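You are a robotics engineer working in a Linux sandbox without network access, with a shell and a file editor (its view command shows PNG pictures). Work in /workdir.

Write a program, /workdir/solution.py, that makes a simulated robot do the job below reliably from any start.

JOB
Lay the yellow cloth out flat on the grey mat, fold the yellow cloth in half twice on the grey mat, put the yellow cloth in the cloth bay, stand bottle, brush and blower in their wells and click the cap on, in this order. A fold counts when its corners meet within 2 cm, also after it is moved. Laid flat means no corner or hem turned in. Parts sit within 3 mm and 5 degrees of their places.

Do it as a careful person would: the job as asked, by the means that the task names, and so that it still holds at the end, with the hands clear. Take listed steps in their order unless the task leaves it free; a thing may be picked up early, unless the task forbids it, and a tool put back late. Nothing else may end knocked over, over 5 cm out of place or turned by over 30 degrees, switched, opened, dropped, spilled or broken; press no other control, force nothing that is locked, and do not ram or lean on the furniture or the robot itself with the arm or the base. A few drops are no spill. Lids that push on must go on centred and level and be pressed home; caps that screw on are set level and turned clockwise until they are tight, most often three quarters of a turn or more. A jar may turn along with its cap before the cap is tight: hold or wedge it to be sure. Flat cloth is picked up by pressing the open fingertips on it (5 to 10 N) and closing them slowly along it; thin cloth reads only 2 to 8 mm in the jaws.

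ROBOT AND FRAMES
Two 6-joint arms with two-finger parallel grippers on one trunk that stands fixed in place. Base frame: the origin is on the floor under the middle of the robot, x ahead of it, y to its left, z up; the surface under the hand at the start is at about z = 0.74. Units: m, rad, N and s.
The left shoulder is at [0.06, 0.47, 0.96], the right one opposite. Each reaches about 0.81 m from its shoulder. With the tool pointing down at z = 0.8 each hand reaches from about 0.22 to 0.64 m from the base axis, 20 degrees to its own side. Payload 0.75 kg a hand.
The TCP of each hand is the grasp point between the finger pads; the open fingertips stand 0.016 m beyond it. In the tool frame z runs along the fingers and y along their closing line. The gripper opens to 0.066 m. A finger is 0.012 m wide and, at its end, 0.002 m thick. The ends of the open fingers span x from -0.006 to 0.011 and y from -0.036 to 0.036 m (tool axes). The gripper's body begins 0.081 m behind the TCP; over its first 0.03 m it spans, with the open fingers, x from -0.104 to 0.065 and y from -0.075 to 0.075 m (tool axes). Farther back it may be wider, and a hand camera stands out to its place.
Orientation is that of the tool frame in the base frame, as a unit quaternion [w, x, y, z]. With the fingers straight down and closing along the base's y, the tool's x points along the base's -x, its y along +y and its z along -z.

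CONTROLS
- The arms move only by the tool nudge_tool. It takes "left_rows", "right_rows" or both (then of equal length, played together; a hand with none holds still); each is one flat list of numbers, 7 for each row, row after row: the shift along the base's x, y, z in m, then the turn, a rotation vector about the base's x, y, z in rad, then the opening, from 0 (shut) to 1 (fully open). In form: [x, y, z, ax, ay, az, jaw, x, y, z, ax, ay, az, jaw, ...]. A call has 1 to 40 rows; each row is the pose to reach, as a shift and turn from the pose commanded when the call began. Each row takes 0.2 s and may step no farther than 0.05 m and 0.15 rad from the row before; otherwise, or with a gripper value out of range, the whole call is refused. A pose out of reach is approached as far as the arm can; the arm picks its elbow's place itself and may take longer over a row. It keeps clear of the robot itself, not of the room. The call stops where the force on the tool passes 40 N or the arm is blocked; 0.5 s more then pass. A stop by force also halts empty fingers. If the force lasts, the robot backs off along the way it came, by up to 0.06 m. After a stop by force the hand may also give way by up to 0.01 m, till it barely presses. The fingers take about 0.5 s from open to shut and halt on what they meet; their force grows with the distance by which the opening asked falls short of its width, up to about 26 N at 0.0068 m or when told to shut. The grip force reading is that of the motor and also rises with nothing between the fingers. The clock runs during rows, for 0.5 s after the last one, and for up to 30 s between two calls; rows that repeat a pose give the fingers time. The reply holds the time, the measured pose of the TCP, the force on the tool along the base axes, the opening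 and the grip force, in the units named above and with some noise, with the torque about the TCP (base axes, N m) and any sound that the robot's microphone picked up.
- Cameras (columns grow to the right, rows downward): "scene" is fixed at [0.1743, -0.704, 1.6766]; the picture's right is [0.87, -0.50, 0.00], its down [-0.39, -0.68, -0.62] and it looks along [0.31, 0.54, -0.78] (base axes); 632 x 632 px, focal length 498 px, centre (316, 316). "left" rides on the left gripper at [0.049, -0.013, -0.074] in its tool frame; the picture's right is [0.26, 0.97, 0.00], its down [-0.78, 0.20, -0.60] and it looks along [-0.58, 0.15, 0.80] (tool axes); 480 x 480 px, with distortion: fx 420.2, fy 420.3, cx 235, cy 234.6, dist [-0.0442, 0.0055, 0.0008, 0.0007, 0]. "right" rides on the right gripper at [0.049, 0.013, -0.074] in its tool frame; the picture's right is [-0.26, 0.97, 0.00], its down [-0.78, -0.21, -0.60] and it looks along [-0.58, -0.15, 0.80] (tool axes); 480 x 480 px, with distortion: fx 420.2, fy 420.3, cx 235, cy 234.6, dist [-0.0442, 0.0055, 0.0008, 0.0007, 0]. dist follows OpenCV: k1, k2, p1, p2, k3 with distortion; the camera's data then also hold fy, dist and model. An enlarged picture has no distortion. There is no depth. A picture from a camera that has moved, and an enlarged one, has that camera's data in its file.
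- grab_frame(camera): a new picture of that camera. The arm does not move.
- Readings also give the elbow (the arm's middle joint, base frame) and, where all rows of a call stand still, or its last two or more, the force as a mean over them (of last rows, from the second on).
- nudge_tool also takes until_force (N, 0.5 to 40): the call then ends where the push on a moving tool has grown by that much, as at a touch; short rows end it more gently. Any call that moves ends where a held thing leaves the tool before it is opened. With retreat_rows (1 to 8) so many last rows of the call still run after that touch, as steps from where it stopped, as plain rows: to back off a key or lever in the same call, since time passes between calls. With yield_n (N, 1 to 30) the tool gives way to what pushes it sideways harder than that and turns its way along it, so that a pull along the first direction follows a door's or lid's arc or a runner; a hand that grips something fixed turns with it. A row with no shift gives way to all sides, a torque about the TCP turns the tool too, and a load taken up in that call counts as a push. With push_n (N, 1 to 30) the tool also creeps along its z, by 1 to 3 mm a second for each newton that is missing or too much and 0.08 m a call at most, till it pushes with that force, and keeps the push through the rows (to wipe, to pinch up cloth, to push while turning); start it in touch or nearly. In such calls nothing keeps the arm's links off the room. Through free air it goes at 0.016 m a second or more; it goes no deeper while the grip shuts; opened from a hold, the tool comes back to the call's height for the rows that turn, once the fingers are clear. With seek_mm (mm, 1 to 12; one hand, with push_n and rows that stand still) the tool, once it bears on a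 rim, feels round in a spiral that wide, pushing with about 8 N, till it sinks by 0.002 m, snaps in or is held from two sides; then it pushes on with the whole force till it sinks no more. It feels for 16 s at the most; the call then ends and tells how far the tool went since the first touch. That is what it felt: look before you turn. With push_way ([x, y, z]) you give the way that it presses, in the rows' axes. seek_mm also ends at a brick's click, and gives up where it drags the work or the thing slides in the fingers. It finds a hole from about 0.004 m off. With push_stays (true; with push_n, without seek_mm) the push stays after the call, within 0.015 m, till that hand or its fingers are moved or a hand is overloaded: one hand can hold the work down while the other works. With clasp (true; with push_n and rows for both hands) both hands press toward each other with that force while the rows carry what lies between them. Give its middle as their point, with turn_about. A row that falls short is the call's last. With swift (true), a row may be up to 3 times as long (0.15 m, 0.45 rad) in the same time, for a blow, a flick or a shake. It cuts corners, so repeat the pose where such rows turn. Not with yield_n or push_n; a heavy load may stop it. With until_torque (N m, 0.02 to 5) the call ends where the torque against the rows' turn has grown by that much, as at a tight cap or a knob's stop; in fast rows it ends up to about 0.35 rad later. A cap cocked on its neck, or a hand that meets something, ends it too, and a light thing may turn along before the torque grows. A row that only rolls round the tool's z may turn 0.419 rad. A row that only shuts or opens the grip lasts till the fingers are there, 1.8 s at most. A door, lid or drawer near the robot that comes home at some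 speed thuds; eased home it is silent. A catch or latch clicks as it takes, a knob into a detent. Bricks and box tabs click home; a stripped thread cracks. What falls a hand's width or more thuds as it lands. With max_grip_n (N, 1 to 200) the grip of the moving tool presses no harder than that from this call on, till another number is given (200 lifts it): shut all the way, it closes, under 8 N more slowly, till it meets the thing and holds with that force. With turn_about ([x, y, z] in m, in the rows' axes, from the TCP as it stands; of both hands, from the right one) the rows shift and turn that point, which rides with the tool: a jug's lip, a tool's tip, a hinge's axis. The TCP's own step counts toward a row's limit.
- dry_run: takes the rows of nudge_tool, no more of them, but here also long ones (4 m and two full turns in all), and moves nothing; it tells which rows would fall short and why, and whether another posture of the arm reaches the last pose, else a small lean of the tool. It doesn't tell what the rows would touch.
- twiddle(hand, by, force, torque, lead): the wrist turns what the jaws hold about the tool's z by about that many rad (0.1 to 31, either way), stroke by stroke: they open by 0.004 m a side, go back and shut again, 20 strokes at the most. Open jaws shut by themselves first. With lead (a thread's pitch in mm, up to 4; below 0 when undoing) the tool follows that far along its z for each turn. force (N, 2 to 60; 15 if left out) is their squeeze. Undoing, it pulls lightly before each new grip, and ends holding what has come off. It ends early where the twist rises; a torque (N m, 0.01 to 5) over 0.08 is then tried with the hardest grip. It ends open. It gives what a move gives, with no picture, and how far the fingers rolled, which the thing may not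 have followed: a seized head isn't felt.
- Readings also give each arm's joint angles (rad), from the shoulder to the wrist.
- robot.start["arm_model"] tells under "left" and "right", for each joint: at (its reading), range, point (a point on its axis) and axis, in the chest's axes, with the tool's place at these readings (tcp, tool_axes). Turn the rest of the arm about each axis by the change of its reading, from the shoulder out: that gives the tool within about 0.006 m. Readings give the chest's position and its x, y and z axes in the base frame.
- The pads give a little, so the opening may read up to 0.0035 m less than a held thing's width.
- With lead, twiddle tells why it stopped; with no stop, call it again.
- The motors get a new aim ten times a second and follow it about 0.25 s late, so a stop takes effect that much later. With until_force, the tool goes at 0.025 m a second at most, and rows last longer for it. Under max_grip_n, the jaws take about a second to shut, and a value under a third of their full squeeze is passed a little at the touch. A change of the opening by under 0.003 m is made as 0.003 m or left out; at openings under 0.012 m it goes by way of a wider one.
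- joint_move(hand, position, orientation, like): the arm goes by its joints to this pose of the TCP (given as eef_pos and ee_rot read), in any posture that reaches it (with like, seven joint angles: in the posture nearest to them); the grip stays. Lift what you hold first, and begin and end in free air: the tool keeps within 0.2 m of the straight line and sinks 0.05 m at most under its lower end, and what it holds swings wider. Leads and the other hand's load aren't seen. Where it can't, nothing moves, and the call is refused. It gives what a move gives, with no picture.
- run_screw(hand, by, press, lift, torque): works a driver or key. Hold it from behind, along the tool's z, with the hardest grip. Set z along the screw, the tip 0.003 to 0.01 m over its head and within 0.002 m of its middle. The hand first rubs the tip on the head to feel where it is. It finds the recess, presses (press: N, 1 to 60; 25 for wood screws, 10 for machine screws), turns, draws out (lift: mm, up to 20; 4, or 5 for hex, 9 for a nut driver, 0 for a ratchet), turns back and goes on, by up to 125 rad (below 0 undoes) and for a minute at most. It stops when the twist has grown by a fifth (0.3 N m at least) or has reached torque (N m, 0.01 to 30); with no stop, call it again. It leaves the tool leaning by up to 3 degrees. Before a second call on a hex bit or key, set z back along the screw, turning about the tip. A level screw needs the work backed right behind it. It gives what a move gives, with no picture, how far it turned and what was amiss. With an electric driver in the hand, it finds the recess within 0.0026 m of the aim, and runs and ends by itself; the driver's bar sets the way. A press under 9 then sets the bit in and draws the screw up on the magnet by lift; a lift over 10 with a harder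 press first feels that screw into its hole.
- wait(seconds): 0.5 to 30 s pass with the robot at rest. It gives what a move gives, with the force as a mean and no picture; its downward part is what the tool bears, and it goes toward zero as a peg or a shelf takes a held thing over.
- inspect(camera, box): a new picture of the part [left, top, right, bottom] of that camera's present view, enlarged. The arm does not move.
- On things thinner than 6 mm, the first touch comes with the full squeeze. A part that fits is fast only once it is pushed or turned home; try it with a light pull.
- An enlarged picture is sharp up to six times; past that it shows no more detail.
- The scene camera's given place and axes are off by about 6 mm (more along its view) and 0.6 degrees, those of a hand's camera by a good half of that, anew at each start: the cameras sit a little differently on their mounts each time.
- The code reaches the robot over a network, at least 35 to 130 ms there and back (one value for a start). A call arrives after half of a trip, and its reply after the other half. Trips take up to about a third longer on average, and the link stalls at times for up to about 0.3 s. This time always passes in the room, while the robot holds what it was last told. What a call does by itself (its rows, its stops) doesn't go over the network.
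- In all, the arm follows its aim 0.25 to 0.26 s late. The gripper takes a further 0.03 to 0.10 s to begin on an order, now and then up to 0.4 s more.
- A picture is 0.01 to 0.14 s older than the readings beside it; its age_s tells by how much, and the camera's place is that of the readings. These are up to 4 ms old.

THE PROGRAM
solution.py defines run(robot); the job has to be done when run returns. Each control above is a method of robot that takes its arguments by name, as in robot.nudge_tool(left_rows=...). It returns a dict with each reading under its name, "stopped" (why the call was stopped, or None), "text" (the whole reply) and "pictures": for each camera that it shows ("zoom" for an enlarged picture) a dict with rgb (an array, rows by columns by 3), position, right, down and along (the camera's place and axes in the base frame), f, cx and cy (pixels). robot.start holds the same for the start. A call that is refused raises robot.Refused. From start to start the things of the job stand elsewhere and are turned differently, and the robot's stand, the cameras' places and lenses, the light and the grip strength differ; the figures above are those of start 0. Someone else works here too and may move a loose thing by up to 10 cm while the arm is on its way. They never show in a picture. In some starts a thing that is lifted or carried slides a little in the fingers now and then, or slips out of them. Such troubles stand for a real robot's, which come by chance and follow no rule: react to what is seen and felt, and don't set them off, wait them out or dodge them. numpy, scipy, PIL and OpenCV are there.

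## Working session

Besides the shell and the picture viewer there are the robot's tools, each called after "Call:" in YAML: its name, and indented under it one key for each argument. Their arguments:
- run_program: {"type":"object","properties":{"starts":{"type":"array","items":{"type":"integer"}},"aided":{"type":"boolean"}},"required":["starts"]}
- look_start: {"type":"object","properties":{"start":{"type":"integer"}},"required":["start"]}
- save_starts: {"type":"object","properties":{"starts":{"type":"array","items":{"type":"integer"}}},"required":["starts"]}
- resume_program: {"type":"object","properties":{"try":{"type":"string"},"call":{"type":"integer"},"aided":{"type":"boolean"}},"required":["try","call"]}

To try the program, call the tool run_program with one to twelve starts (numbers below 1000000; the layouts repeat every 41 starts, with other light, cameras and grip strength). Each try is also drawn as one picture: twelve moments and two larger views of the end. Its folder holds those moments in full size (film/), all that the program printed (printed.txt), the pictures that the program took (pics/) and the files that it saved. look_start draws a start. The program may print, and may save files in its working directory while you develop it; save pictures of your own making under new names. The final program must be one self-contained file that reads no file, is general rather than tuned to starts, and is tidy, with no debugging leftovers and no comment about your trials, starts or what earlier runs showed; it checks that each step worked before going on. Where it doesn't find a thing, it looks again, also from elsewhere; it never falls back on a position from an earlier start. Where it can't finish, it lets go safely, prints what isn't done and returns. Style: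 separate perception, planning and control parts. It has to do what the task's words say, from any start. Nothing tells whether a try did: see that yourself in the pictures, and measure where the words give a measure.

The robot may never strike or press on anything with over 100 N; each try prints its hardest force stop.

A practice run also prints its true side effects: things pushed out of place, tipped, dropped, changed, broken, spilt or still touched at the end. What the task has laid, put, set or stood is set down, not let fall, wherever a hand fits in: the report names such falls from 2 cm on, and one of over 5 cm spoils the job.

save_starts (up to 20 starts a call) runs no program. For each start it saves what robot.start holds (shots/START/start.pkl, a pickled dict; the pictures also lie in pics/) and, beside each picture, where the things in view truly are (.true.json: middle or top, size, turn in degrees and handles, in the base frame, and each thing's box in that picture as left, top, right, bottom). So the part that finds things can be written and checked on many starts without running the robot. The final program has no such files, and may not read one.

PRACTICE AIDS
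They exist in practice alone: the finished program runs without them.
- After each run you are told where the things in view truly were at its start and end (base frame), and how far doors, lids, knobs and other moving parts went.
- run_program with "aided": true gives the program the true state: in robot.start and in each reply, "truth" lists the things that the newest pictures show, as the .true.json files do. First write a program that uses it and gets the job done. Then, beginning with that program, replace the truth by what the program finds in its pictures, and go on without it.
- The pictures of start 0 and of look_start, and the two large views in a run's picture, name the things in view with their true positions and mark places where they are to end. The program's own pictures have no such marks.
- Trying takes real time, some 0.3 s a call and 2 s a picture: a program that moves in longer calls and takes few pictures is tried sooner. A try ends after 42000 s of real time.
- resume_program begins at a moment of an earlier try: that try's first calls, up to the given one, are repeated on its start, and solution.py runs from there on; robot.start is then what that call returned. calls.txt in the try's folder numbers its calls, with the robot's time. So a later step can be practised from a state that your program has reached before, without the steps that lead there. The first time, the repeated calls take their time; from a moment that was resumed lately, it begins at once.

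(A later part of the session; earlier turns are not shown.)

```bash
cd /workdir; cat src/l_plan_cloth.py
```

```text
# ======================================================================================================
# Planning: holding and laying the cloth
# ======================================================================================================
LEANS = np.array([LEVEL] + [size * heading(k * np.pi / 6) for size in np.arange(0.08, 1.15, 0.08) for k in range(12)])


class Hold:
    """Where the fingertips are, the bearing that the hand faces, and the level vector that its fingers lean to."""

    def __init__(self, tip, facing, lean=LEVEL):
        self.tip, self.facing, self.lean = np.asarray(tip, float), facing, lean
        turn = rot_exp(np.cross(lean, UP)) @ tool_turn(facing)
        self.pose = Pose(self.tip - turn @ TIP, turn)

    @staticmethod
    def of(hand, pose):
        level = at_height(pose.r[:, 2], 0)
        lean = unit(level) * np.arctan2(norm(level), -pose.r[2, 2])
        home = bearing(pose.p - SHOULDER[hand])
        facing = bearing(-rot_exp(np.cross(UP, lean)) @ pose.r[:, 0])
        return Hold(pose(TIP), home + wrap(facing - home), lean)

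    def at(self, tip, lean=None):
        return Hold(tip, self.facing, self.lean if lean is None else lean)

    def towards(self, other, t):
        return Hold(*(a + t * (b - a) for a, b in zip((self.tip, self.facing, self.lean), (other.tip, other.facing, other.lean))))


def plan_pinch(room, hand, point, facing, slop=0.0, turn=0.0, joints=None, both_ways=True):
    """A hold with both fingertips level at the point, and its cost; None if there is none.

    The hand faces `facing` or its opposite within `slop`, and must be able to turn by `turn` afterwards."""
    home, options = bearing(point - SHOULDER[hand]), []
    for flip in (0, np.pi) if both_ways else (0,):
        for off in 0.15 * np.arange(-int(slop / 0.15), int(slop / 0.15) + 1):
            roll = wrap(facing + flip + off - home)
            twist = 0.12 * (abs(roll) + abs(roll + turn)) + 2 * max(0, abs(roll) - 2.2, abs(roll + turn) - 2.2)
            options += [(2 * abs(off) + abs(tilt) + twist, home + roll, tilt) for tilt in np.arange(-0.6, 0.85, 0.1)]
    for cost, facing, tilt in sorted(options):
        hold = Hold(point, facing, tilt * heading(facing))
        if all(room.admits(hand, pose, 0.045, 0.008, joints) is not None for pose in (hold.pose, hover_over(hold))):
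            return hold, cost
    return None


def hover_over(hold):
    return hold.pose.shifted(-0.05 * hold.pose.r[:, 2])


def plan_tip_pinch(room, hand, tip, turn=0.0, joints=None):
    """Pinch a tip from its two sides: a ridge that runs out to a corner does not curl it."""
    return plan_pinch(room, hand, tip.point - 0.018 * tip.out, bearing(tip.out), 0.95, turn, joints)


def plan_fold_pinches(room, points, turn, flips=(0, np.pi)):
    """Holds at two points that close across the line between them, leaned apart as far as the arms need."""
    inward = {hand: SIDE[hand] * unit(points["left"] - points["right"]) for hand in HANDS}
    options = {hand: [] for hand in HANDS}
    for hand, point in points.items():
        home = bearing(point - SHOULDER[hand])
        for roll in (wrap(bearing(inward[hand]) + flip - home) for flip in flips):
            twist = 0.12 * (abs(roll) + abs(roll + turn)) + 2 * max(0, abs(roll) - 2.4, abs(roll + turn) - 2.2)
            for lean in np.arange(-0.2, 0.95, 0.1):
                hold = Hold(point, home + roll, lean * inward[hand])
                ends = [room.admits(hand, pose, 0.04, 0.008) for pose in (hold.pose, hover_over(hold))]
                if all(q is not None for q in ends):
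                    options[hand].append((twist + (2 if hand == "left" else 1) * (abs(lean) + lean ** 2), hold, ends[0]))
    for left, right in sorted(product(*options.values()), key=lambda pair: pair[0][0] + pair[1][0]):
        if room.arms_apart({"left": left[2], "right": right[2]}) >= ARM_GAP + 0.015:
            return {"left": left[1], "right": right[1]}
    raise Failed("the cloth is out of reach")


def clear_hold(room, hand, hold, last=LEVEL, joints=None):
    """The hold, leaned no more than reach and clearance need; with the added lean and the joint readings."""
    for extra in LEANS[np.argsort(norm(LEANS) + 0.5 * norm(LEANS - last))]:
        leaned = hold.at(hold.tip, hold.lean + extra)
        q = room.admits(hand, leaned.pose, 0.022, 0.008, joints)
        if q is not None:
            return leaned, extra, q
    raise Failed(f"the {hand} hand cannot hold the cloth there")


def blend(first, last, t):
    """Holds on the way between two stages; two hands swing round their middle."""
    holds = {hand: first[hand].towards(hold, t) for hand, hold in last.items()}
    if len(holds) == 1:
        return holds
    a, b, now = (at_height(stage["left"].tip - stage["right"].tip, 0) for stage in (first, last, holds))
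    line = heading(bearing(a) + t * wrap(bearing(b) - bearing(a))) * ((1 - t) * norm(a) + t * norm(b))
    return {hand: hold.at(hold.tip - SIDE[hand] * (line - now) / 2) for hand, hold in holds.items()}


def plan_carry(room, joints, stages):
    """Poses that take the hands from their joint readings through stages of holds."""
    last = {hand: Hold.of(hand, room.calibration.arm[hand].tool(joints[hand])) for hand in stages[0]}
    poses, extras = {hand: [] for hand in last}, {hand: LEVEL for hand in last}
    for stage in stages:
        steps = 1 + int(max(max(norm(hold.tip - last[hand].tip) / 0.04, abs(hold.facing - last[hand].facing) / 0.25)
                            for hand, hold in stage.items()))
        for t in np.arange(1, steps + 1) / steps:
            holds = blend(last, stage, t)
            middle = np.mean([hold.tip for hold in holds.values()], 0)
            for apart in np.arange(0, 0.9, 0.12):
                found = {hand: clear_hold(room, hand, hold.at(hold.tip, hold.lean + apart * unit(at_height(middle - hold.tip, 0))),
                                          extras[hand], joints if len(holds) == 1 else None) for hand, hold in holds.items()}
                if len(holds) == 1 or room.arms_apart({hand: found[hand][2] for hand in HANDS}) >= ARM_GAP:
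                    break
            for hand, (hold, extras[hand], _) in found.items():
                poses[hand].append(hold.pose)
        last = stage
    return poses


def lay_stages(ends, way, length, travel, trail, fullness=1.6):
    """Stages that lay cloth, hanging `length` below the fingertips, along `way` and keep it taut meanwhile.

    Towards the end the fingers lean back at the cloth by `trail`."""
    angles = np.linspace(0, np.pi / 2, 9)
    curve = [(0.0, 1 + 0.03 / length)] + [(0.06 + 0.94 * np.sin(a) ** (2 / fullness), abs(np.cos(a)) ** (2 / fullness)) for a in angles]
    return [{hand: end.at(end.tip - travel * (1 - along) * way + high * length * UP, end.lean - trail * max(0, 1 - high) * way)
             for hand, end in ends.items()} for along, high in curve]


def can_hold(room, holds):
    try:
        return all(clear_hold(room, hand, hold) for hand, hold in holds.items())
    except Failed:
        return False


def edge_turn(tips):
    """The turn that brings the edge between the hands' tips across the robot."""
    return wrap(np.pi / 2 - bearing(tips["left"].point - tips["right"].point))


def freshness(tip, worn, turned=False):
    """Corners that were just held are pleated, or folded if the cloth was turned over, and better left to hang."""
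    return 1.0 if all(norm(tip.point - point) > 0.06 for point in worn) else 0.3 if turned else 0.75 if tip.square else 0.45


def edge_candidates(outline, worn, turned):
    """Pairs of tips, each with how likely they end one edge of the cloth and are good to hold."""
    pairs = []
    for a, b in permutations(outline.tips, 2):
        edge, span = outline.between(a, b), norm(b.point - a.point)
        if (0.23 if outline.area < 0.45 * CLOTH_SIDE ** 2 else 0.17) < span < 0.345 and len(edge) * outline.CELL < 1.5 * span:
            bulge = np.abs((edge - a.point) @ np.cross(unit(b.point - a.point), UP)).max()
            ends = np.prod([tip.score * (1 + 0.3 * tip.square) * freshness(tip, worn, turned) for tip in (a, b)])
            pairs.append((ends * np.clip((span - 0.05) / 0.24, 0, 1) * np.exp(-(bulge / 0.055) ** 2), a, b))
    return [pair for pair in pairs if pair[0] > 0.07]


def second_corner(room, outline, held, joints, hung):
    """The tip for the left hand, while the right holds cloth that trails from it; or None.

    The end of a hem is preferred. Once the cloth has hung, its farthest point is a corner for certain."""
    held, options = at_height(held, TABLE), []
    farthest = outline.tip_near(outline.points[norm(outline.points - held).argmax()])
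    for tip in outline.tips + [farthest]:
        apart = norm(tip.point - held)
        plan = apart > 0.13 and plan_tip_pinch(room, "left", tip, 0.0, joints)
        if plan:
            worth = np.sqrt(tip.score) * np.exp(-(max(0, apart - 0.27) / 0.06) ** 2) * np.interp((tip.point - held)[0], [0.04, 0.12], [1, 0.35])
            options.append(((max(worth, 0.55) if hung and tip is farthest else worth) * np.exp(-0.3 * plan[1]), tip))
    return max((option for option in options if option[0] > 0.03), key=lambda option: option[0], default=(0, None))[1]


def apex_candidates(outline, ends):
    """With two opposite corners lying at `ends`: each of them with the point that lies farthest off their line."""
    offsets = (outline.points - ends[0]) @ np.cross(unit(ends[1] - ends[0]), UP)
    ends = [outline.tip_near(end) for end in ends]
    apexes = [outline.tip_near(outline.points[k]) for k in (offsets.argmin(), offsets.argmax()) if abs(offsets[k]) > 0.06]
    return [(abs(offsets[apex.index]) * (0.5 + apex.score) * (0.5 + end.score), apex, end)
            for apex in apexes for end in ends if 0.15 < norm(apex.point - end.point) < 0.345]


def choose_pair(room, candidates):
    """The best of the pairs of tips that the hands can take, by hand; or None."""
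    best = (0.0, None)
    for quality, a, b in sorted(candidates, key=lambda pair: -pair[0]):
        for tips in ({"left": a, "right": b}, {"left": b, "right": a}):
            turn = edge_turn(tips)
            if abs(turn) < 2.0 and quality > best[0]:
                plans = [plan_tip_pinch(room, hand, tip, turn) for hand, tip in tips.items()]
                if None not in plans and room.arms_apart({hand: room.calibration.arm[hand].joints(plan[0].pose)
                                                          for hand, plan in zip(tips, plans)}) > ARM_GAP:
                    value = quality * np.exp(-0.12 * (abs(turn) + plans[0][1] + plans[1][1]))
                    best = max(best, (value, tips), key=lambda option: option[0])
    return best[1]


def side_candidates(outline, square, worn, turned):
    """The ends of each side of a cloth that lies about square, with how good they are to hold."""
    tips = [outline.tip_near(outline.points[norm(outline.points - corner).argmin()]) for corner in square.corners]
    worth = [np.exp(-norm(tip.point - corner) / 0.035) * freshness(tip, worn, turned) for tip, corner in zip(tips, square.corners)]
    return [(worth[k - 1] * worth[k], tips[k - 1], tips[k]) for k in range(4)]


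def plan_stroke(room, hand, start, end, leaning=LEVEL):
    """Holds for the shut fingertips at both ends of a stroke, leaned about as asked; or None."""
    home = bearing(start - SHOULDER[hand])
    facing = home + wrap(bearing(end - start) + np.pi / 2 - home, np.pi)
    for lean in leaning + LEANS[norm(LEANS + leaning) < 0.9]:
        first, last = Hold(start, facing, lean), Hold(end, facing, lean)
        if all(room.admits(hand, pose, 0.0, 0.005) is not None for hold in (last, first) for pose in (hold.pose, hover_over(hold))):
            return first, last
    return None


def stroke_start(outline, square, corner):
    """Where a fingertip has a firm hold on the cloth beside a corner."""
    return outline.points[norm(outline.points - square.corners[corner]).argmin()] - 0.028 * square.outward(16 * corner)


def plan_drag(room, outline, square, middle):
    """Strokes beside the two leading corners that draw the cloth ahead or back, until it lies squared up at `middle`."""
    mat, way, strokes = room.calibration.mat, np.sign((middle - square.pose.p)[0]), {}
    for hand, corner in zip(HANDS, (2, 1) if way > 0 else (3, 0)):
        start = stroke_start(outline, square, corner)
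        end = middle + mat.r @ ([way * CLOTH_SIDE / 2, -SIDE[hand] * (CLOTH_SIDE / 2 + 0.001), 0] + square.pose.r.T @ (start - square.corners[corner]))
        options = (plan_stroke(room, hand, start - inset * AHEAD, end - inset * AHEAD) for inset in way * np.arange(0, 0.06, 0.006))
        strokes[hand] = next((stroke for stroke in options if stroke), None)
    if None in strokes.values():
        raise Failed("the cloth's corners are out of reach")
    return strokes


def plan_unskew(room, outline, square, skew):
    """Strokes that draw two opposite corners apart, so far as to take this much skew out of the cloth."""
    length, strokes = CLOTH_SIDE * abs(skew) / np.sqrt(8), {}
    for hand, corner in zip(HANDS, (3, 1) if skew > 0 else (2, 0)):
        start, out = stroke_start(outline, square, corner), square.outward(16 * corner)
        options = (plan_stroke(room, hand, start - inset * AHEAD, start + length * out - inset * AHEAD) for inset in np.arange(0, 0.08, 0.008))
        strokes[hand] = next((stroke for stroke in options if stroke), None)
    if None in strokes.values():
        raise Failed("the cloth's corners are out of reach")
    return strokes


def plan_sweep(room, square, corner):
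    """A stroke along the near or far hem out to a corner, and one on the spot at the hem's other end."""
    point, other, lack = square.corners[corner], square.corners[3 - corner], square.lack[16 * corner]
    along, inward = unit(other - point), unit(square.corners[corner ^ 1] - point)
    hand, helper = HANDS[::1 if corner > 1 else -1]
    sweep = plan_stroke(room, hand, point + min(2 * lack + 0.025, 0.11) * along + np.clip(lack, 0.016, 0.035) * inward,
                        point + 0.005 * along + 0.013 * inward)
    for inset, lean in product(np.arange(0.035, 0.08, 0.01), np.arange(0, 0.7, 0.15)) if sweep else ():
        place = other - 0.035 * along + inset * inward
        still = plan_stroke(room, helper, place, place + 1e-4 * along, -lean * along)
        if still and room.arms_apart({side: room.calibration.arm[side].joints(hover_over(hold))
                                      for side, hold in ((hand, sweep[0]), (helper, still[0]))}) > ARM_GAP:
            return {hand: sweep, helper: still}
    raise Failed("the corner is out of reach")


class Clamp:
    """A hand that comes from the side, for a grip on the cloth's two faces.

    The fingers lean by `lean` to the bearing `azimuth`; with `roll` at a quarter turn, one is over the other."""

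    def __init__(self, tip, azimuth, lean, roll):
        self.tip, self.azimuth, self.lean, self.roll = tip, azimuth, lean, roll
        self.pose = Hold(tip, azimuth + roll, lean * heading(azimuth)).pose

    @staticmethod
    def of(hand, pose):
        hold = Hold.of(hand, pose)
        return Clamp(hold.tip, bearing(hold.lean), norm(hold.lean), wrap(hold.facing - bearing(hold.lean)))


class Scoop:
    """The way of a clamp's lower fingertip in under an edge, near the end of a strip that runs along `way`."""

    def __init__(self, edge, inward, way, opening, depth, lean=0.8, slant=0.15):
        self.edge, self.inward, self.way, self.opening, self.depth = edge, inward, way, opening, depth
        self.lean, self.along = lean, np.cos(slant) * inward - np.sin(slant) * way

    def pose(self, depth, height):
        """With the lower fingertip so far inside the edge, and so high over the table."""
        upper = np.cos(self.lean) * self.along + np.sin(self.lean) * UP
        tip = at_height(self.edge + depth * self.inward, TABLE + height) + (self.opening / 2 + 0.002) * upper
        return Clamp(tip, bearing(self.along), self.lean, np.sign(np.cross(self.inward, self.way)[2]) * np.pi / 2).pose

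    @property
    def hover(self):
        return self.pose(-0.025, 0.035)


def plan_scoop(room, hand, *place):
    """The scoop with the first lean and slant that the arm can make."""
    for slant, lean in product((0.15, 0.0, 0.3, -0.15, -0.3), (0.8, 0.7)):
        scoop = Scoop(*place, lean, slant)
        if all(room.admits(hand, pose, scoop.opening, 0.0) is not None
               for pose in (scoop.pose(-0.016, 0.003), scoop.pose(scoop.depth, 0.003), scoop.hover)):
            return scoop
    raise Failed("the cloth's edge is out of reach")


def flip_poses(first, last, count=16):
    """Poses on a high arc from one clamp to another, rolling over on the way."""
    poses = []
    for t in np.arange(1, count + 1) / count:
        cosine, sine = np.cos(np.pi * t), abs(np.sin(np.pi * t))
        along, high = 0.5 - 0.5 * np.sign(cosine) * abs(cosine) ** 1.54, sine ** 1.54
        rolled = 0.5 + 0.5 * np.sign(2 * t - 1) * abs(2 * t - 1) ** 1.3
        poses.append(Clamp(first.tip + along * (last.tip - first.tip) + (0.5 * high * norm(last.tip - first.tip) + 0.006 * sine) * UP,
                           first.azimuth + along * wrap(last.azimuth - first.azimuth),
                           first.lean + t * (last.lean - first.lean) + 0.3 * high, first.roll + rolled * (last.roll - first.roll)).pose)
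    return poses


def plan_flip(room, hand, q, tip, scoop):
    """Poses that take a clamp from the joint readings q to `tip` and turn it over, as fully as the arm can; or None."""
    arm = room.calibration.arm[hand]
    first = Clamp.of(hand, arm.tool(q))
    options = product(np.arange(-0.1, 0.75, 0.1), (0.75, 0.85, 0.95, 1.05), np.arange(0, 0.75, 0.1))
    for slant, lean, short in sorted(options, key=lambda how: abs(how[0] - 0.15) + 0.5 * abs(how[1] - 0.85) + 0.8 * how[2]):
        last = Clamp(tip, bearing(np.cos(slant) * scoop.inward + np.sin(slant) * scoop.way), lean,
                     first.roll + np.sign(first.roll) * (np.pi - short))
        end = arm.joints(last.pose)
        if end is None or abs(end[5]) > 2.85 or arm.joints(last.pose.shifted(0.015 * unit(at_height(tip - SHOULDER[hand], 0)))) is None:
            continue
        if room.clearance(hand, end, 0.02) > 0.003:
            poses = flip_poses(first, last)
            path = straight_path(arm, q, poses)
            if path is not None and min(room.clearance(hand, step, 0.003) for step in path[::2]) > 0:
                return poses
    return None


def plan_edge_pinch(room, hand, edge, inward, opening):
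    """A hold with one fingertip on the table before a thick edge, and the other on top of the cloth."""
    home = bearing(edge - SHOULDER[hand])
    facing = home + wrap(bearing(inward) + np.pi / 2 - home, np.pi)
    for tilt in np.arange(0, 0.7, 0.1):
        hold = Hold(edge + (opening / 2 - 0.008) * inward + 0.003 * UP, facing, (0.02 + 0.006 / opening) * inward + tilt * heading(facing))
        if all(room.admits(hand, pose, opening, 0.005) is not None for pose in (hold.pose.shifted(0.03 * inward), hover_over(hold), hold.pose)):
            return hold
    raise Failed("the cloth's edge is out of reach")


def room_ahead(room, ys, gap):
    """How far ahead cloth may come at these places across the robot, with a gap to the leaflet."""
    normal, foot = room.leaflet.r[:, 0], room.leaflet.p
    return min(foot[0] - (gap + (y - foot[1]) * normal[1]) / normal[0] for y in ys)


def cloth_place(room, way):
    """The farthest (way 1) or nearest (-1) place for the flat cloth's middle: on the mat, and where both hands reach."""
    mat = room.calibration.mat
    y = np.clip(-0.06, mat.p[1] - 0.03, mat.p[1] + 0.03)
    reached = SHOULDER["left"][0] + np.sqrt(0.69 ** 2 - (SHOULDER["left"][1] - y - CLOTH_SIDE / 2 + 0.02) ** 2) + 0.03
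    far = min(mat.p[0] + 0.03, max(mat.p[0] - 0.022, reached - CLOTH_SIDE / 2),
              room_ahead(room, y + CLOTH_SIDE / 2 * np.array([1, -1]), 0.018) - CLOTH_SIDE / 2)
    near = mat.p[0] - 0.034
    return np.array([max(far, near) if way > 0 else near, y, TABLE])


def lay_places(room, way):
    """Where the middle between the hands may end a lay along `way`, with the length of their way there; the best first."""
    mat = room.calibration.mat
    if way[0] < 0:
        y, x = cloth_place(room, -1)[1], max(mat.p[0] - 0.198, 0.258)
        return [(np.array([x, y, 0]), min(0.34, room_ahead(room, (y - 0.15, y + 0.15), 0.01) - x))]
    y = np.clip(-0.04, mat.p[1] - 0.03, mat.p[1] + 0.045)
    return [(np.array([x, y, 0]), x - 0.262) for x in min(0.605, room_ahead(room, (y - 0.15, y + 0.15), 0.04)) - np.arange(0, 0.08, 0.015)]


def draw_goal(room, square, way, length):
    """Where to draw the cloth to; for a draw of this length back towards the robot it may leave the mat."""
    goal = cloth_place(room, way)
    if way < 0:
        goal[0] = max(min(goal[0], square.pose.p[0] - length), goal[0] - 0.028, 0.392)
    return goal


def strip_place(room):
    """Where the middle of the first fold is to lie, for the strip to be on the mat and both its ends in reach."""
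    mat = room.calibration.mat
    y = min(-0.125, mat.p[1] + 0.048)
    x = min(0.44, room_ahead(room, (y, y + CLOTH_SIDE / 2), 0.035) - CLOTH_SIDE / 2)
    return np.array([max(x, mat.p[0] - 0.04, 0.405), y, TABLE])
```

```bash
cd /workdir; cat src/m_control.py src/k_plan.py src/p_survey.py
```

```text
# ======================================================================================================
# Control: moving the arms and taking pictures
# ======================================================================================================
class Rig:
    """The robot. It follows paths of joint readings, with each joint's aim led by its sag and friction."""
    ROW_TIME, ROW_SHIFT, ROW_TURN, CALL_ROWS = 0.2, 0.048, 0.145, 40

    def __init__(self, robot):
        self.robot = robot
        self.calibration = self.room = None
        self.slack = {hand: np.zeros(6) for hand in HANDS}  # where each aim lies within its joint's friction, -1 to 1
        self.load = {hand: None for hand in HANDS}
        self.sounds = []
        self.read(robot.start)
        self.jaw = {hand: float(np.clip(self.opening[hand] / JAW_SPAN, 0, 1)) for hand in HANDS}

    def read(self, reply):
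        self.reply = reply
        self.listen(reply)
        self.joints = {hand: np.array(reply[hand + "_joint angles"])[[0, 1, 3, 4, 5, 6]]
                       * [SIDE[hand], 1, 1, SIDE[hand], 1, SIDE[hand]] for hand in HANDS}
        self.opening = {hand: reply[hand + "_opening"] for hand in HANDS}
        self.force = {hand: np.array(reply.get(hand + "_mean force", reply[hand + "_wrist_force"])) for hand in HANDS}

    def listen(self, reply):
        if reply.get("heard"):
            self.sounds.append(str(reply["heard"]))

    def arm(self, hand):
        return self.calibration.arm[hand] if self.calibration else ArmModel(hand, np.zeros(18))

    def tool(self, hand):
        return self.arm(hand).tool(self.joints[hand])

    def tip(self, hand):
        return self.tool(hand)(TIP)

    def view(self, camera, picture):
        view = View(camera, picture, self.joints, self.opening)
        if self.calibration:
            view.pose = self.calibration.camera_pose(view)
        return view

    def look(self, camera, box=None):
        if box is None:
            reply = self.robot.grab_frame(camera=camera)
        else:
            reply = self.robot.inspect(camera=camera, box=[int(round(edge)) for edge in box])
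        self.listen(reply)
        return self.view(camera, next(iter(reply["pictures"].values())))

    def wait(self, seconds):
        self.read(self.robot.wait(seconds=seconds))

    def aim(self, hand, q):
        sag, friction = servo_lead(hand, q)
        return q + sag + 0.9 * friction * self.slack[hand]

    def timed(self, paths, speed):
        """The paths at one point a row, eased in and out."""
        costs = []
        for hand, path in paths.items():
            poses = [forward(hand, q) for q in path]
            gaps = np.array([a.gap(b) for a, b in zip(poses, poses[1:])])
            costs += [gaps[:, 0] / speed, gaps[:, 1] / min(0.65, 8 * speed), np.abs(np.diff(path, axis=0)).max(1) / 0.9]
        clock = np.r_[0, np.cumsum(np.max(costs, 0) / self.ROW_TIME + 1e-6)]
        ramp = 2.5 if speed > 0.06 else 1.0
        for count in range(1, 2000):
            pace = np.minimum(1, np.minimum(np.arange(count) + 1, count - np.arange(count)) / ramp)
            if pace.sum() >= clock[-1]:
                break
        places = np.interp(np.cumsum(pace) / pace.sum() * clock[-1], clock, np.arange(len(clock)))
        return {hand: resample(path, places) for hand, path in paths.items()}

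    def play(self, tracks, jaws=None, **options):
        """Send the hands through joint readings, one a row. `jaws`: an opening for each row, by hand."""
        count = len(next(iter(tracks.values())))
        aims = {}
        for hand, track in tracks.items():
            last = self.joints[hand]
            aims[hand] = [np.r_[self.aim(hand, last), self.jaw[hand]]]
            for q, jaw in zip(track, (jaws or {}).get(hand, [self.jaw[hand]] * count)):
                self.slack[hand] = np.clip(self.slack[hand] + (q - last) / 0.0012, -1, 1)
                aims[hand].append(np.r_[self.aim(hand, q), jaw])
                last = q
        places = [0.0]
        for k in range(count):
            gaps = np.array([forward(hand, rows[k]).gap(forward(hand, rows[k + 1])) for hand, rows in aims.items()])
            pieces = int((gaps / [self.ROW_SHIFT, self.ROW_TURN]).max()) + 1
            places += list(k + np.arange(1, pieces + 1) / pieces)
        aims = {hand: resample(rows, places) for hand, rows in aims.items()}
        for first in range(0, len(places) - 1, self.CALL_ROWS):
            rows = {}
            for hand, part in aims.items():
                origin = forward(hand, part[first])
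                rows[hand] = [(pose.p - origin.p, rot_log(pose.r @ origin.r.T), row[6])
                              for row in part[first + 1:first + 1 + self.CALL_ROWS] for pose in [forward(hand, row)]]
            if self.send(rows, **options):
                break
        return self.reply["stopped"]

    def send(self, rows, **options):
        """One call with rows of (shift, turn, opening) by hand. Gives why it was stopped, or None."""
        flat = {hand + "_rows": [float(v) for shift, turn, jaw in part for v in (*shift, *turn, np.clip(jaw, 0, 1))]
                for hand, part in rows.items()}
        self.read(self.robot.nudge_tool(**flat, **options))
        for hand, part in rows.items():
            self.jaw[hand] = float(part[-1][2])
        return self.reply["stopped"]

    def follow(self, paths, speed=0.2, hold=0, jaws=None, **options):
        """Follow paths together; `jaws` are openings taken up on the way."""
        tracks = {hand: np.vstack([track] + [track[-1]] * hold) for hand, track in self.timed(stretch_paths(paths), speed).items()}
        rows = {hand: [jaw] * len(tracks[hand]) for hand, jaw in (jaws or {}).items()}
        return self.play(tracks, rows, **options)

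    def glide(self, poses, speed=0.15, **options):
        """Move along straight lines. `poses`: for each hand a list of the same length."""
        last, counts = {hand: self.tool(hand) for hand in poses}, []
        for stage in zip(*poses.values()):
            counts.append(max(steps_between(last[hand], pose) for hand, pose in zip(poses, stage)))
            last = dict(zip(poses, stage))
        paths = {hand: straight_path(self.arm(hand), self.joints[hand], way, counts) for hand, way in poses.items()}
        if any(path is None for path in paths.values()):
            raise Failed("a pose is out of reach")
        return self.follow(paths, speed, **options)

    def shift(self, shifts, speed, jaws=None):
        """Shift each hand by the first of its shifts that it can reach; failing that, as far as the arm gets."""
        poses = {hand: next(([pose] for by in options for pose in [self.tool(hand).shifted(by)]
                             if straight_path(self.arm(hand), self.joints[hand], [pose]) is not None), None)
                 for hand, options in shifts.items()}
        try:
            if None not in poses.values():
                return self.glide(poses, speed, jaws=jaws)
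        except Failed:
            pass
        return self.send({hand: [(t * options[0], LEVEL, (jaws or self.jaw)[hand]) for t in np.linspace(0.2, 1, 5)]
                          for hand, options in shifts.items()})

    def withdraw(self, hands, by=0.055):
        """Draw the hands back along their fingers, and towards their shoulders if reach demands it."""
        self.shift({hand: [by * (share * unit(at_height(SHOULDER[hand] - tool.p, 0)) - tool.r[:, 2]) for share in np.arange(0, 1.6, 0.2)]
                    for hand in hands for tool in [self.tool(hand)]}, 0.08)

    def route(self, goals):
        """Stages of paths to the goals: both hands at once if they pass each other, else one after the other."""
        choices = [tee(free_paths(self.room, hand, self.joints[hand], goal, self.opening[hand], self.load[hand]), 1)[0]
                   for hand, goal in goals.items()]
        least = min(0.02, self.room.arms_apart(self.joints) - 0.003, self.room.arms_apart({**self.joints, **goals}) - 0.003)
        for count in (1, None):
            for paths in product(*(islice(copy(choice), count) for choice in choices)):
                paths = dict(zip(goals, paths))
                for groups in ([list(goals)], [[hand] for hand in goals], [[hand] for hand in reversed(goals)]):
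                    joints, stages, gap = dict(self.joints), [], np.inf
                    for group in groups:
                        stages.append(stretch_paths({hand: paths[hand] for hand in group}))
                        for step in zip(*stages[-1].values()):
                            joints.update(zip(group, step))
                            gap = min(gap, self.room.arms_apart(joints))
                    if gap >= least:
                        return stages
        return None

    def travel(self, goals, speed=0.22, jaws=None, **options):
        """Go to joint readings by a free way, if need be by way of the resting poses."""
        if not goals:
            return
        stages = self.route(goals)
        for hand in goals:
            detour = None if stages else self.route({hand: resting_joints(self.room, hand)})
            if detour:
                self.follow(detour[0], speed)
                stages = self.route(goals)
        if not stages:
            raise Failed("the arms have no free way")
        for stage in stages:
            if self.follow(stage, speed, jaws={hand: jaw for hand, jaw in (jaws or {}).items() if hand in stage}, **options):
                raise Failed("an arm was stopped on its way: " + self.reply["stopped"])

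    def settle(self, poses, within=0.001, tries=4):
        """Correct the hands' poses in free air until they are there."""
        for _ in range(tries):
            goals = {hand: self.arm(hand).joints(pose, self.joints[hand]) for hand, pose in poses.items()
                     if np.dot(self.tool(hand).gap(pose), [1, 0.06]) > within}
            goals = {hand: np.array([q, q]) for hand, q in goals.items() if q is not None}
            if not goals:
                break
            self.play(goals)

    def grip(self, jaws, rows=1, **options):
        """Bring the jaws to these openings, evenly over so many rows, with the arms still."""
        return self.send({hand: [(np.zeros(3), np.zeros(3), value) for value in np.linspace(self.jaw[hand], jaw, rows + 1)[1:]]
                          for hand, jaw in jaws.items()}, **options)

    def sight(self, targets, distance, **how):
        """Pictures of a target from each named hand."""
        goals = {}
        for hand, target in targets.items():
            others = {**self.joints, **goals} if goals or len(targets) == 1 else None
            goal = plan_view(self.room, hand, target, distance, others, load=self.load[hand], **how)
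            if goal is not None:
                goals[hand] = goal
        return self.look_from(goals)

    def look_from(self, goals):
        """Take the hands to these joint readings, and a picture from each."""
        self.travel(goals, hold=1, jaws={hand: 1.0 for hand in goals if self.load[hand] is None})
        return [self.learn(hand) for hand in goals]

    def learn(self, hand):
        """A picture from a hand. As long as the case is untouched, it also improves the calibration."""
        view = self.look(hand)
        if self.room.pushed_case is None:
            self.calibration.add(view)
        return view

    def rest(self, *hands):
        self.travel({hand: resting_joints(self.room, hand) for hand in hands})
# ======================================================================================================
# Planning: the room and paths through it
# ======================================================================================================
ARM_GAP = 0.03
LEAST_WRIST_BEND = 0.3  # nearer to straight, the wrist would have to spin
LEVEL = np.zeros(3)
AHEAD, LEFTWARD = heading(0), heading(np.pi / 2)


def finger_points(opening):
    """Points on the edges of both fingers, in the tool frame."""
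    tip = np.array([[-0.001, 0, 0.0155], [0.010, 0, 0.0155], [0.010, 0.003, 0.0155], [-0.001, 0.003, 0.0155]])
    root = np.array([[-0.022, 0.005, -0.046], [0.022, 0.005, -0.046], [0.022, 0.027, -0.046], [-0.022, 0.027, -0.046]])
    edges = np.linspace(tip, root, 7)
    points = np.vstack([edges.reshape(-1, 3), (edges[:, 2] + edges[:, 3]) / 2]) + [0, opening / 2, 0]
    return np.vstack([points, points * [1, -1, 1]])


class Room:
    """What the arms must keep clear of: the table, the platform, the case, the leaflet and the loose parts."""

    def __init__(self, calibration):
        self.calibration = calibration
        self.parts, self.bay_filled = {}, False
        self.pushed_case = None  # the case's frame, once it has been touched
        self.leaflet, self.leaflet_half = calibration.mat @ Pose([MAT_HALF - 0.075, 0, 0], np.eye(3)), 0.36

    @property
    def case(self):
        return self.pushed_case or self.calibration.case

    def on_table(self, point):
        """Whether a point is over the part of the table that the job's things can be on."""
        x, y, _ = self.calibration.case.inv()(point)
        before_leaflet = self.leaflet.inv()(point)[0] < 0 or abs(self.leaflet.inv()(point)[1]) > self.leaflet_half
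        return bool(-0.225 < x < 0.32 and -0.36 < y < 0.8 and before_leaflet)

    def distance(self, points, skip=()):
        """How far points are from all but the table."""
        in_case, (x, y, z) = self.case.inv()(points), self.leaflet.inv()(points).T
        before = (z - TABLE) * np.sin(LEAFLET_LEAN) - x * np.cos(LEAFLET_LEAN)
        gaps = [np.maximum(before, np.maximum(z - LEAFLET_TOP, np.abs(y) - self.leaflet_half))]
        if "case" not in skip:
            to_wall = BAY_HALF - np.abs(in_case[:, :2]).max(1)
            outside = np.minimum(box_distance(in_case, CASE_BOX, CASE_TOP), box_distance(in_case, BOARD_BOX, BOARD_TOP))
            gaps.append(np.where((to_wall > 0) & (not self.bay_filled), np.hypot(to_wall, np.maximum(z - CASE_TOP, 0)), outside))
        gaps += [part.distance(points) for name, part in self.parts.items() if name not in skip]
        return np.min(gaps, 0)

    def clearance(self, hand, q, opening=JAW_SPAN, skip=(), load=None):
        """The arm's least gap to the room; its fingers may touch the table. `load`: balls in the tool frame."""
        arm = self.calibration.arm[hand]
        tool = arm.tool(q)
        centres, radii = (column[FINGER_BALLS:-10] for column in robot_balls(arm, q))
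        gaps = [np.minimum(self.distance(centres, skip), centres[:, 2] - TABLE) - radii,
                box_distance(centres, (-1, PLATFORM_FRONT - 0.03, -1, 1), PLATFORM_TOP) - radii,
                self.distance(tool(finger_points(opening)), skip)]
        if load is not None:
            gaps.append(self.distance(tool(load[:, :3]), skip) - load[:, 3])
        return min(gap.min() for gap in gaps)

    def arms_apart(self, joints):
        (a, a_radii), (b, b_radii) = (robot_balls(self.calibration.arm[hand], joints[hand]) for hand in HANDS)
        return (norm(a[:, None] - b[None]) - a_radii[:, None] - b_radii[None]).min()

    def admits(self, hand, pose, opening, margin=0.01, joints=None, **options):
        """The joint readings for a pose that is well within reach and clear, also of the other arm's `joints`."""
        arm = self.calibration.arm[hand]
        q = arm.joints(pose)
        farther = pose.shifted(0.016 * unit(at_height(pose.p - SHOULDER[hand], 0)))
        if q is None or q[4] < LEAST_WRIST_BEND or arm.joints(farther) is None:
            return None
        if joints is not None and self.arms_apart({**joints, hand: q}) < ARM_GAP:
            return None
        return q if self.clearance(hand, q, opening, **options) >= margin else None


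def straight_path(arm, q, poses, counts=None):
    """Joint readings that take the tool from q along straight lines through the poses, or None."""
    path, last = [q], arm.tool(q)
    for k, pose in enumerate(poses):
        count = counts[k] if counts else steps_between(last, pose)
        for t in np.arange(1, count + 1) / count:
            q = arm.joints(last.towards(pose, t), path[-1])
            if q is None or np.abs(q - path[-1]).max() > 0.6:
                return None
            path.append(q)
        last = pose


def steps_between(a, b):
    shift, turn = a.gap(b)
    return int(max(shift / 0.015, turn / 0.06)) + 1


def joint_path(q, goal):
    return np.linspace(q, goal, int(np.abs(goal - q).max() / 0.04) + 2)


def stretch_paths(paths):
    """Resample the hands' paths to one length."""
    count = max(len(path) for path in paths.values())
    return {hand: resample(path, np.linspace(0, len(path) - 1, count)) for hand, path in paths.items()}


def resample(path, places):
    return np.column_stack([np.interp(places, np.arange(len(path)), column) for column in np.transpose(path)])


def free_paths(room, hand, q, goal, opening, load=None):
    """Paths from q to the goal's joints that keep clear of the room, the shortest first."""
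    arm = room.calibration.arm[hand]
    ends = [room.clearance(hand, end, opening, load=load) for end in (q, goal)]
    low = min(arm.tool(end).p[2] for end in (q, goal))
    for height in (0.0, 0.87, 0.93, 1.0, 1.07, 1.14):
        legs = []
        for end in (q, goal):
            pose = arm.tool(end)
            inward = unit(at_height(SHOULDER[hand] - pose.p, 0)) * max(0, height - pose.p[2])
            options = (straight_path(arm, end, [Pose(at_height(pose.p + share * inward, max(pose.p[2], height)), pose.r)])
                       for share in (0, 0.3, 0.7))
            legs.append(next((leg for leg in options if leg is not None), None))
        if legs[0] is None or legs[1] is None:
            continue
        across = joint_path(legs[0][-1], legs[1][-1])
        tight = [(legs[0], min(ends[0], 0.02) - 0.004), (across, min(*ends, 0.035) - 0.003),
                 (legs[1], min(ends[1], 0.02) - 0.004)]
        if (all(room.clearance(hand, step, opening, load=load) >= margin for leg, margin in tight for step in leg)
                and all(arm.tool(step).p[2] >= max(min(low, 0.9) - 0.01, 0.83) for step in across)):
            yield np.vstack([legs[0], across[1:], legs[1][-2::-1]])


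def looking_pose(hand, target, turn, distance):
    """The tool pose with this turn whose camera has the target in the free middle of its picture."""
    mount = CAMERA_MOUNT[hand]
    sight = turn @ mount.r @ unit([-0.03 * SIDE[hand], -0.14, 1])
    return Pose(target - distance * sight - turn @ mount.p, turn)


def plan_view(room, hand, target, distance, joints=None, swing=0.0, tilt=-0.3, roll=0.0, load=None):
    """Joint readings from which the hand's camera sees the target, as nearly as asked as the arm can; or None."""
    options = sorted(((abs(more) + 0.6 * abs(turn) + 5 * nearer, more, turn, nearer) for nearer in (0, 0.06, 0.12)
                      for more in (0, -0.15, 0.15, 0.3, 0.45, 0.6, 0.8, 1.0) for turn in (0, 0.4, -0.4, 0.9, -0.9)))
    for _, more, turn, nearer in options:
        facing = bearing(target - SHOULDER[hand]) + swing + turn
        pose = looking_pose(hand, target, tool_turn(facing, tilt + more, roll), max(distance - nearer, 0.17))
        q = room.admits(hand, pose, JAW_SPAN, 0.035, joints, load=load)
        if q is not None and pose.p[2] > TABLE + 0.06:
            return q
    return None


def resting_joints(room, hand):
    return room.calibration.arm[hand].joints(Pose([0.36, -0.42 * SIDE[hand], 1.07], tool_turn(0.0)))
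# ======================================================================================================
# Control: the first look round
# ======================================================================================================
# Looks as (x, y of the target, distance, swing, tilt, roll): the right hand's in the case's frame, the left's in the mat's.
SURVEY = [{"right": (-0.13, 0.0, 0.42, 0.0, -0.35, 0.0), "left": (0.0, 0.12, 0.42, 0.0, -0.3, 0.0)},
          {"right": (-0.12, -0.13, 0.38, -0.8, -0.15, 0.0)},
          {"right": (-0.12, 0.13, 0.38, 0.7, -0.15, 0.0), "left": (0.0, 0.1, 0.33, 0.5, 0.2, -0.5)},
          {"right": (0.05, 0.0, 0.3, -0.7, 0.0, -0.3), "left": (-0.05, 0.1, 0.3, -0.5, 0.1, 0.6)},
          {"right": (0.0, 0.3, 0.3, 0.3, 0.2, -0.6), "left": (0.0, 0.2, 0.4, -0.2, -0.2, -0.3)}]


def survey(rig):
    """Find the mat, the case and the leaflet, and calibrate both arms. Gives the pictures taken."""
    views = [rig.view(camera, picture) for camera, picture in rig.robot.start["pictures"].items()]
    arms = {hand: rig.arm(hand) for hand in HANDS}
    places = find_fixtures(views, arms)
    for facing in (0.0, 0.6, -0.6):
        if places is None:
            rig.follow({hand: joint_path(rig.joints[hand], arms[hand].joints(Pose([0.36, -0.3 * SIDE[hand], 1.1], tool_turn(facing))))
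                        for hand in HANDS}, hold=1)
            views += [rig.look(camera) for camera in ("scene",) + HANDS]
            places = find_fixtures(views, arms)
    if places is None:
        raise Failed("the mat and the case are not to be seen")
    calibration = rig.calibration = Calibration(*places)
    room = rig.room = Room(calibration)
    for view in sorted(views, key=lambda view: view.camera != "scene"):
        if view.camera in HANDS:
            calibration.add_fingers(view)
        calibration.add(view)
    frames = {"right": "case", "left": "mat"}
    for looks in SURVEY:
        goals = {}
        for hand, (x, y, distance, *how) in looks.items():
            target = calibration.fixtures[frames[hand]]([x, y, TABLE])
            goal = plan_view(room, hand, target, distance, {**rig.joints, **goals} if goals else None, *how)
            goals.update({} if goal is None else {hand: goal})
        views += rig.look_from(goals)
    leaflet = find_leaflet(views, calibration)
    if leaflet is not None:
        room.leaflet, room.leaflet_half = leaflet, LEAFLET_HALF + 0.02
    for x, roll in ((0.33, 0.0), (0.5, 2.7)):  # the postures of the second fold
        holds = {hand: Hold([x, -0.07 - 0.13 * SIDE[hand], 0.93], -SIDE[hand] * roll, 0.75 * SIDE[hand] * LEFTWARD) for hand in HANDS}
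        goals = {hand: room.admits(hand, hold.pose, JAW_SPAN, 0.03) for hand, hold in holds.items()}
        views += rig.look_from({hand: goal for hand, goal in goals.items() if goal is not None})
    for view in views:
        view.pose = calibration.camera_pose(view)
    calibration.grey = mat_grey(views, calibration)
    return views
```

```bash
cd /workdir; for s in 0 12 5; do echo == $s; awk '/f1 roll/{p=1} p' runs/049_start$s/log.txt | cut -c1-260 | head -24; done
```

```text
== 0
[271 492] f1 roll 0 top-bottom far/near [3, 2, 3] [8, -20, 21] sheet [318, 168, 322, 142] 7 [10, 5, 2, 3] 271
[284 512] scooped left [315, -24, 748] 0.0023 ([[597, -6, 748], [594, -6, 746], [298, -5, 750], [305, -34, 768]], 0.47)
[296 529] scooped right [308, -117, 756] 0.0033 ([[597, -8, 748], [593, -8, 747], [298, -2, 757], [295, -34, 773]], 0.46)
[302 537] late far [[-23, 4, 6], [-27, 5, 12]] near [[-69, -11, 90], [-47, -162, 7]] [0.002, 0.003]
[302 537] far end moved [-24, 6, 0]
[308 541] down far [[-21, 6, 4], [-24, 5, 6]] near [[-22, -6, 36], [-48, -162, 14]] [0.002, 0.003]
[311 545] slipped out left ([[583, -5, 745], [587, -5, 743], [613, -16, 746], [552, -174, 752]], 0.26)
[317 552] slipped out right ([[583, -6, 746], [587, -5, 744], [616, -24, 745], [552, -176, 742]], 0.27)
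[320 555] out far [[-20, 6, 4], [-24, 5, 6]] near [[9, -12, 6], [-48, -166, 2]] [0.0, 0.0162]
[323 563] outline area 0.27 ([[583, -6, 746], [587, -5, 744], [615, -24, 746], [552, -176, 742]], 0.27) [((1.0), 3, 101), ((1.0), 3, 73), ((1.0), 2, 79), ((1.0), 2, 4), ((0.99), 0, 125)]
[323 563]    sheet [176, 193, 133, 151] ragged 36 blunt [0, 4, 1, 3]
[324 563] f2 (-0.003, -0.003, 0.014) {'back': 0, 'slack': 40, 'apart': 123} max 175 near-far [2, -94, -1] sheet [176, 193, 133, 151] 36 [0, 4, 1, 3] 324
== 12
[219 436] f1 roll 0.007 top-bottom far/near [6, -2, 8] [15, -2, 11] sheet [315, 168, 324, 139] 11 [3, 10, 5, 9] 219
[232 457] scooped left [311, -41, 745] 0.0022 ([[602, -28, 749], [296, -29, 750], [293, -29, 741], [596, -27, 741]], 0.48)
[244 475] scooped right [310, -133, 755] 0.0023 ([[601, -30, 749], [297, -26, 755], [284, -24, 742], [596, -29, 741]], 0.47)
[251 485] late far [[-44, 9, 1], [-38, 7, 10]] near [[-167, -145, 11], [-90, -13, 87]] [0.0023, 0.0022]
[251 485] far end moved [-17, 8, 0]
[257 490] down far [[-42, 8, 1], [-36, 5, 10]] near [[-130, -137, 6], [-46, -13, 28]] [0.0023, 0.0023]
[260 494] slipped out left ([[573, -25, 747], [588, -45, 756], [480, -168, 747], [566, -22, 741]], 0.26)
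[266 502] slipped out right ([[573, -25, 747], [588, -45, 756], [480, -169, 748], [566, -22, 741]], 0.27)
[269 504] out far [[-41, 9, 1], [-34, 6, 7]] near [[-123, -140, 8], [-19, -13, 16]] [0.0, 0.0164]
[272 513] outline area 0.27 ([[573, -25, 747], [588, -45, 756], [480, -169, 748], [566, -22, 741]], 0.27) [((0.72), 2, 49), ((0.34), 2, 113), ((1.0), 1, 20), ((0.4), 3, 126)]
[272 513]    sheet [163, 168, 161, 157] ragged 19 blunt [3, 4, 11, 5]
[273 513] f2 (-0.003, -0.003, 0.014) {'back': 24, 'slack': 41, 'apart': 121} max 171 near-far [-33, -84, 8] sheet [163, 168, 161, 157] 19 [3, 4, 11, 5] 273
== 5
[269 477] f1 roll 0 top-bottom far/near [4, -12, 3] [-6, 10, 5] sheet [322, 158, 320, 142] 13 [4, 1, 2, 5] 269
[282 498] scooped left [307, -18, 750] 0.0024 ([[597, -8, 745], [593, 3, 742], [282, -6, 759], [294, -10, 751]], 0.47)
[294 514] scooped right [304, -109, 755] 0.0 ([[597, -10, 745], [593, 1, 742], [281, -3, 764], [293, -7, 756]], 0.45)
[296 515] FAILED f2 a clamp came up empty ['f2', 'fold_second', 'take_near_end']
[300 522] carried {'l': (3, 16, [309, -15, 756], 0.0024)} ([[597, -10, 745], [593, 1, 742], [283, -4, 766], [295, -8, 758]], 0.46)
[302 525] released ([[597, -10, 745], [593, 1, 742], [280, 9, 744], [289, 1, 741]], 0.47)
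```

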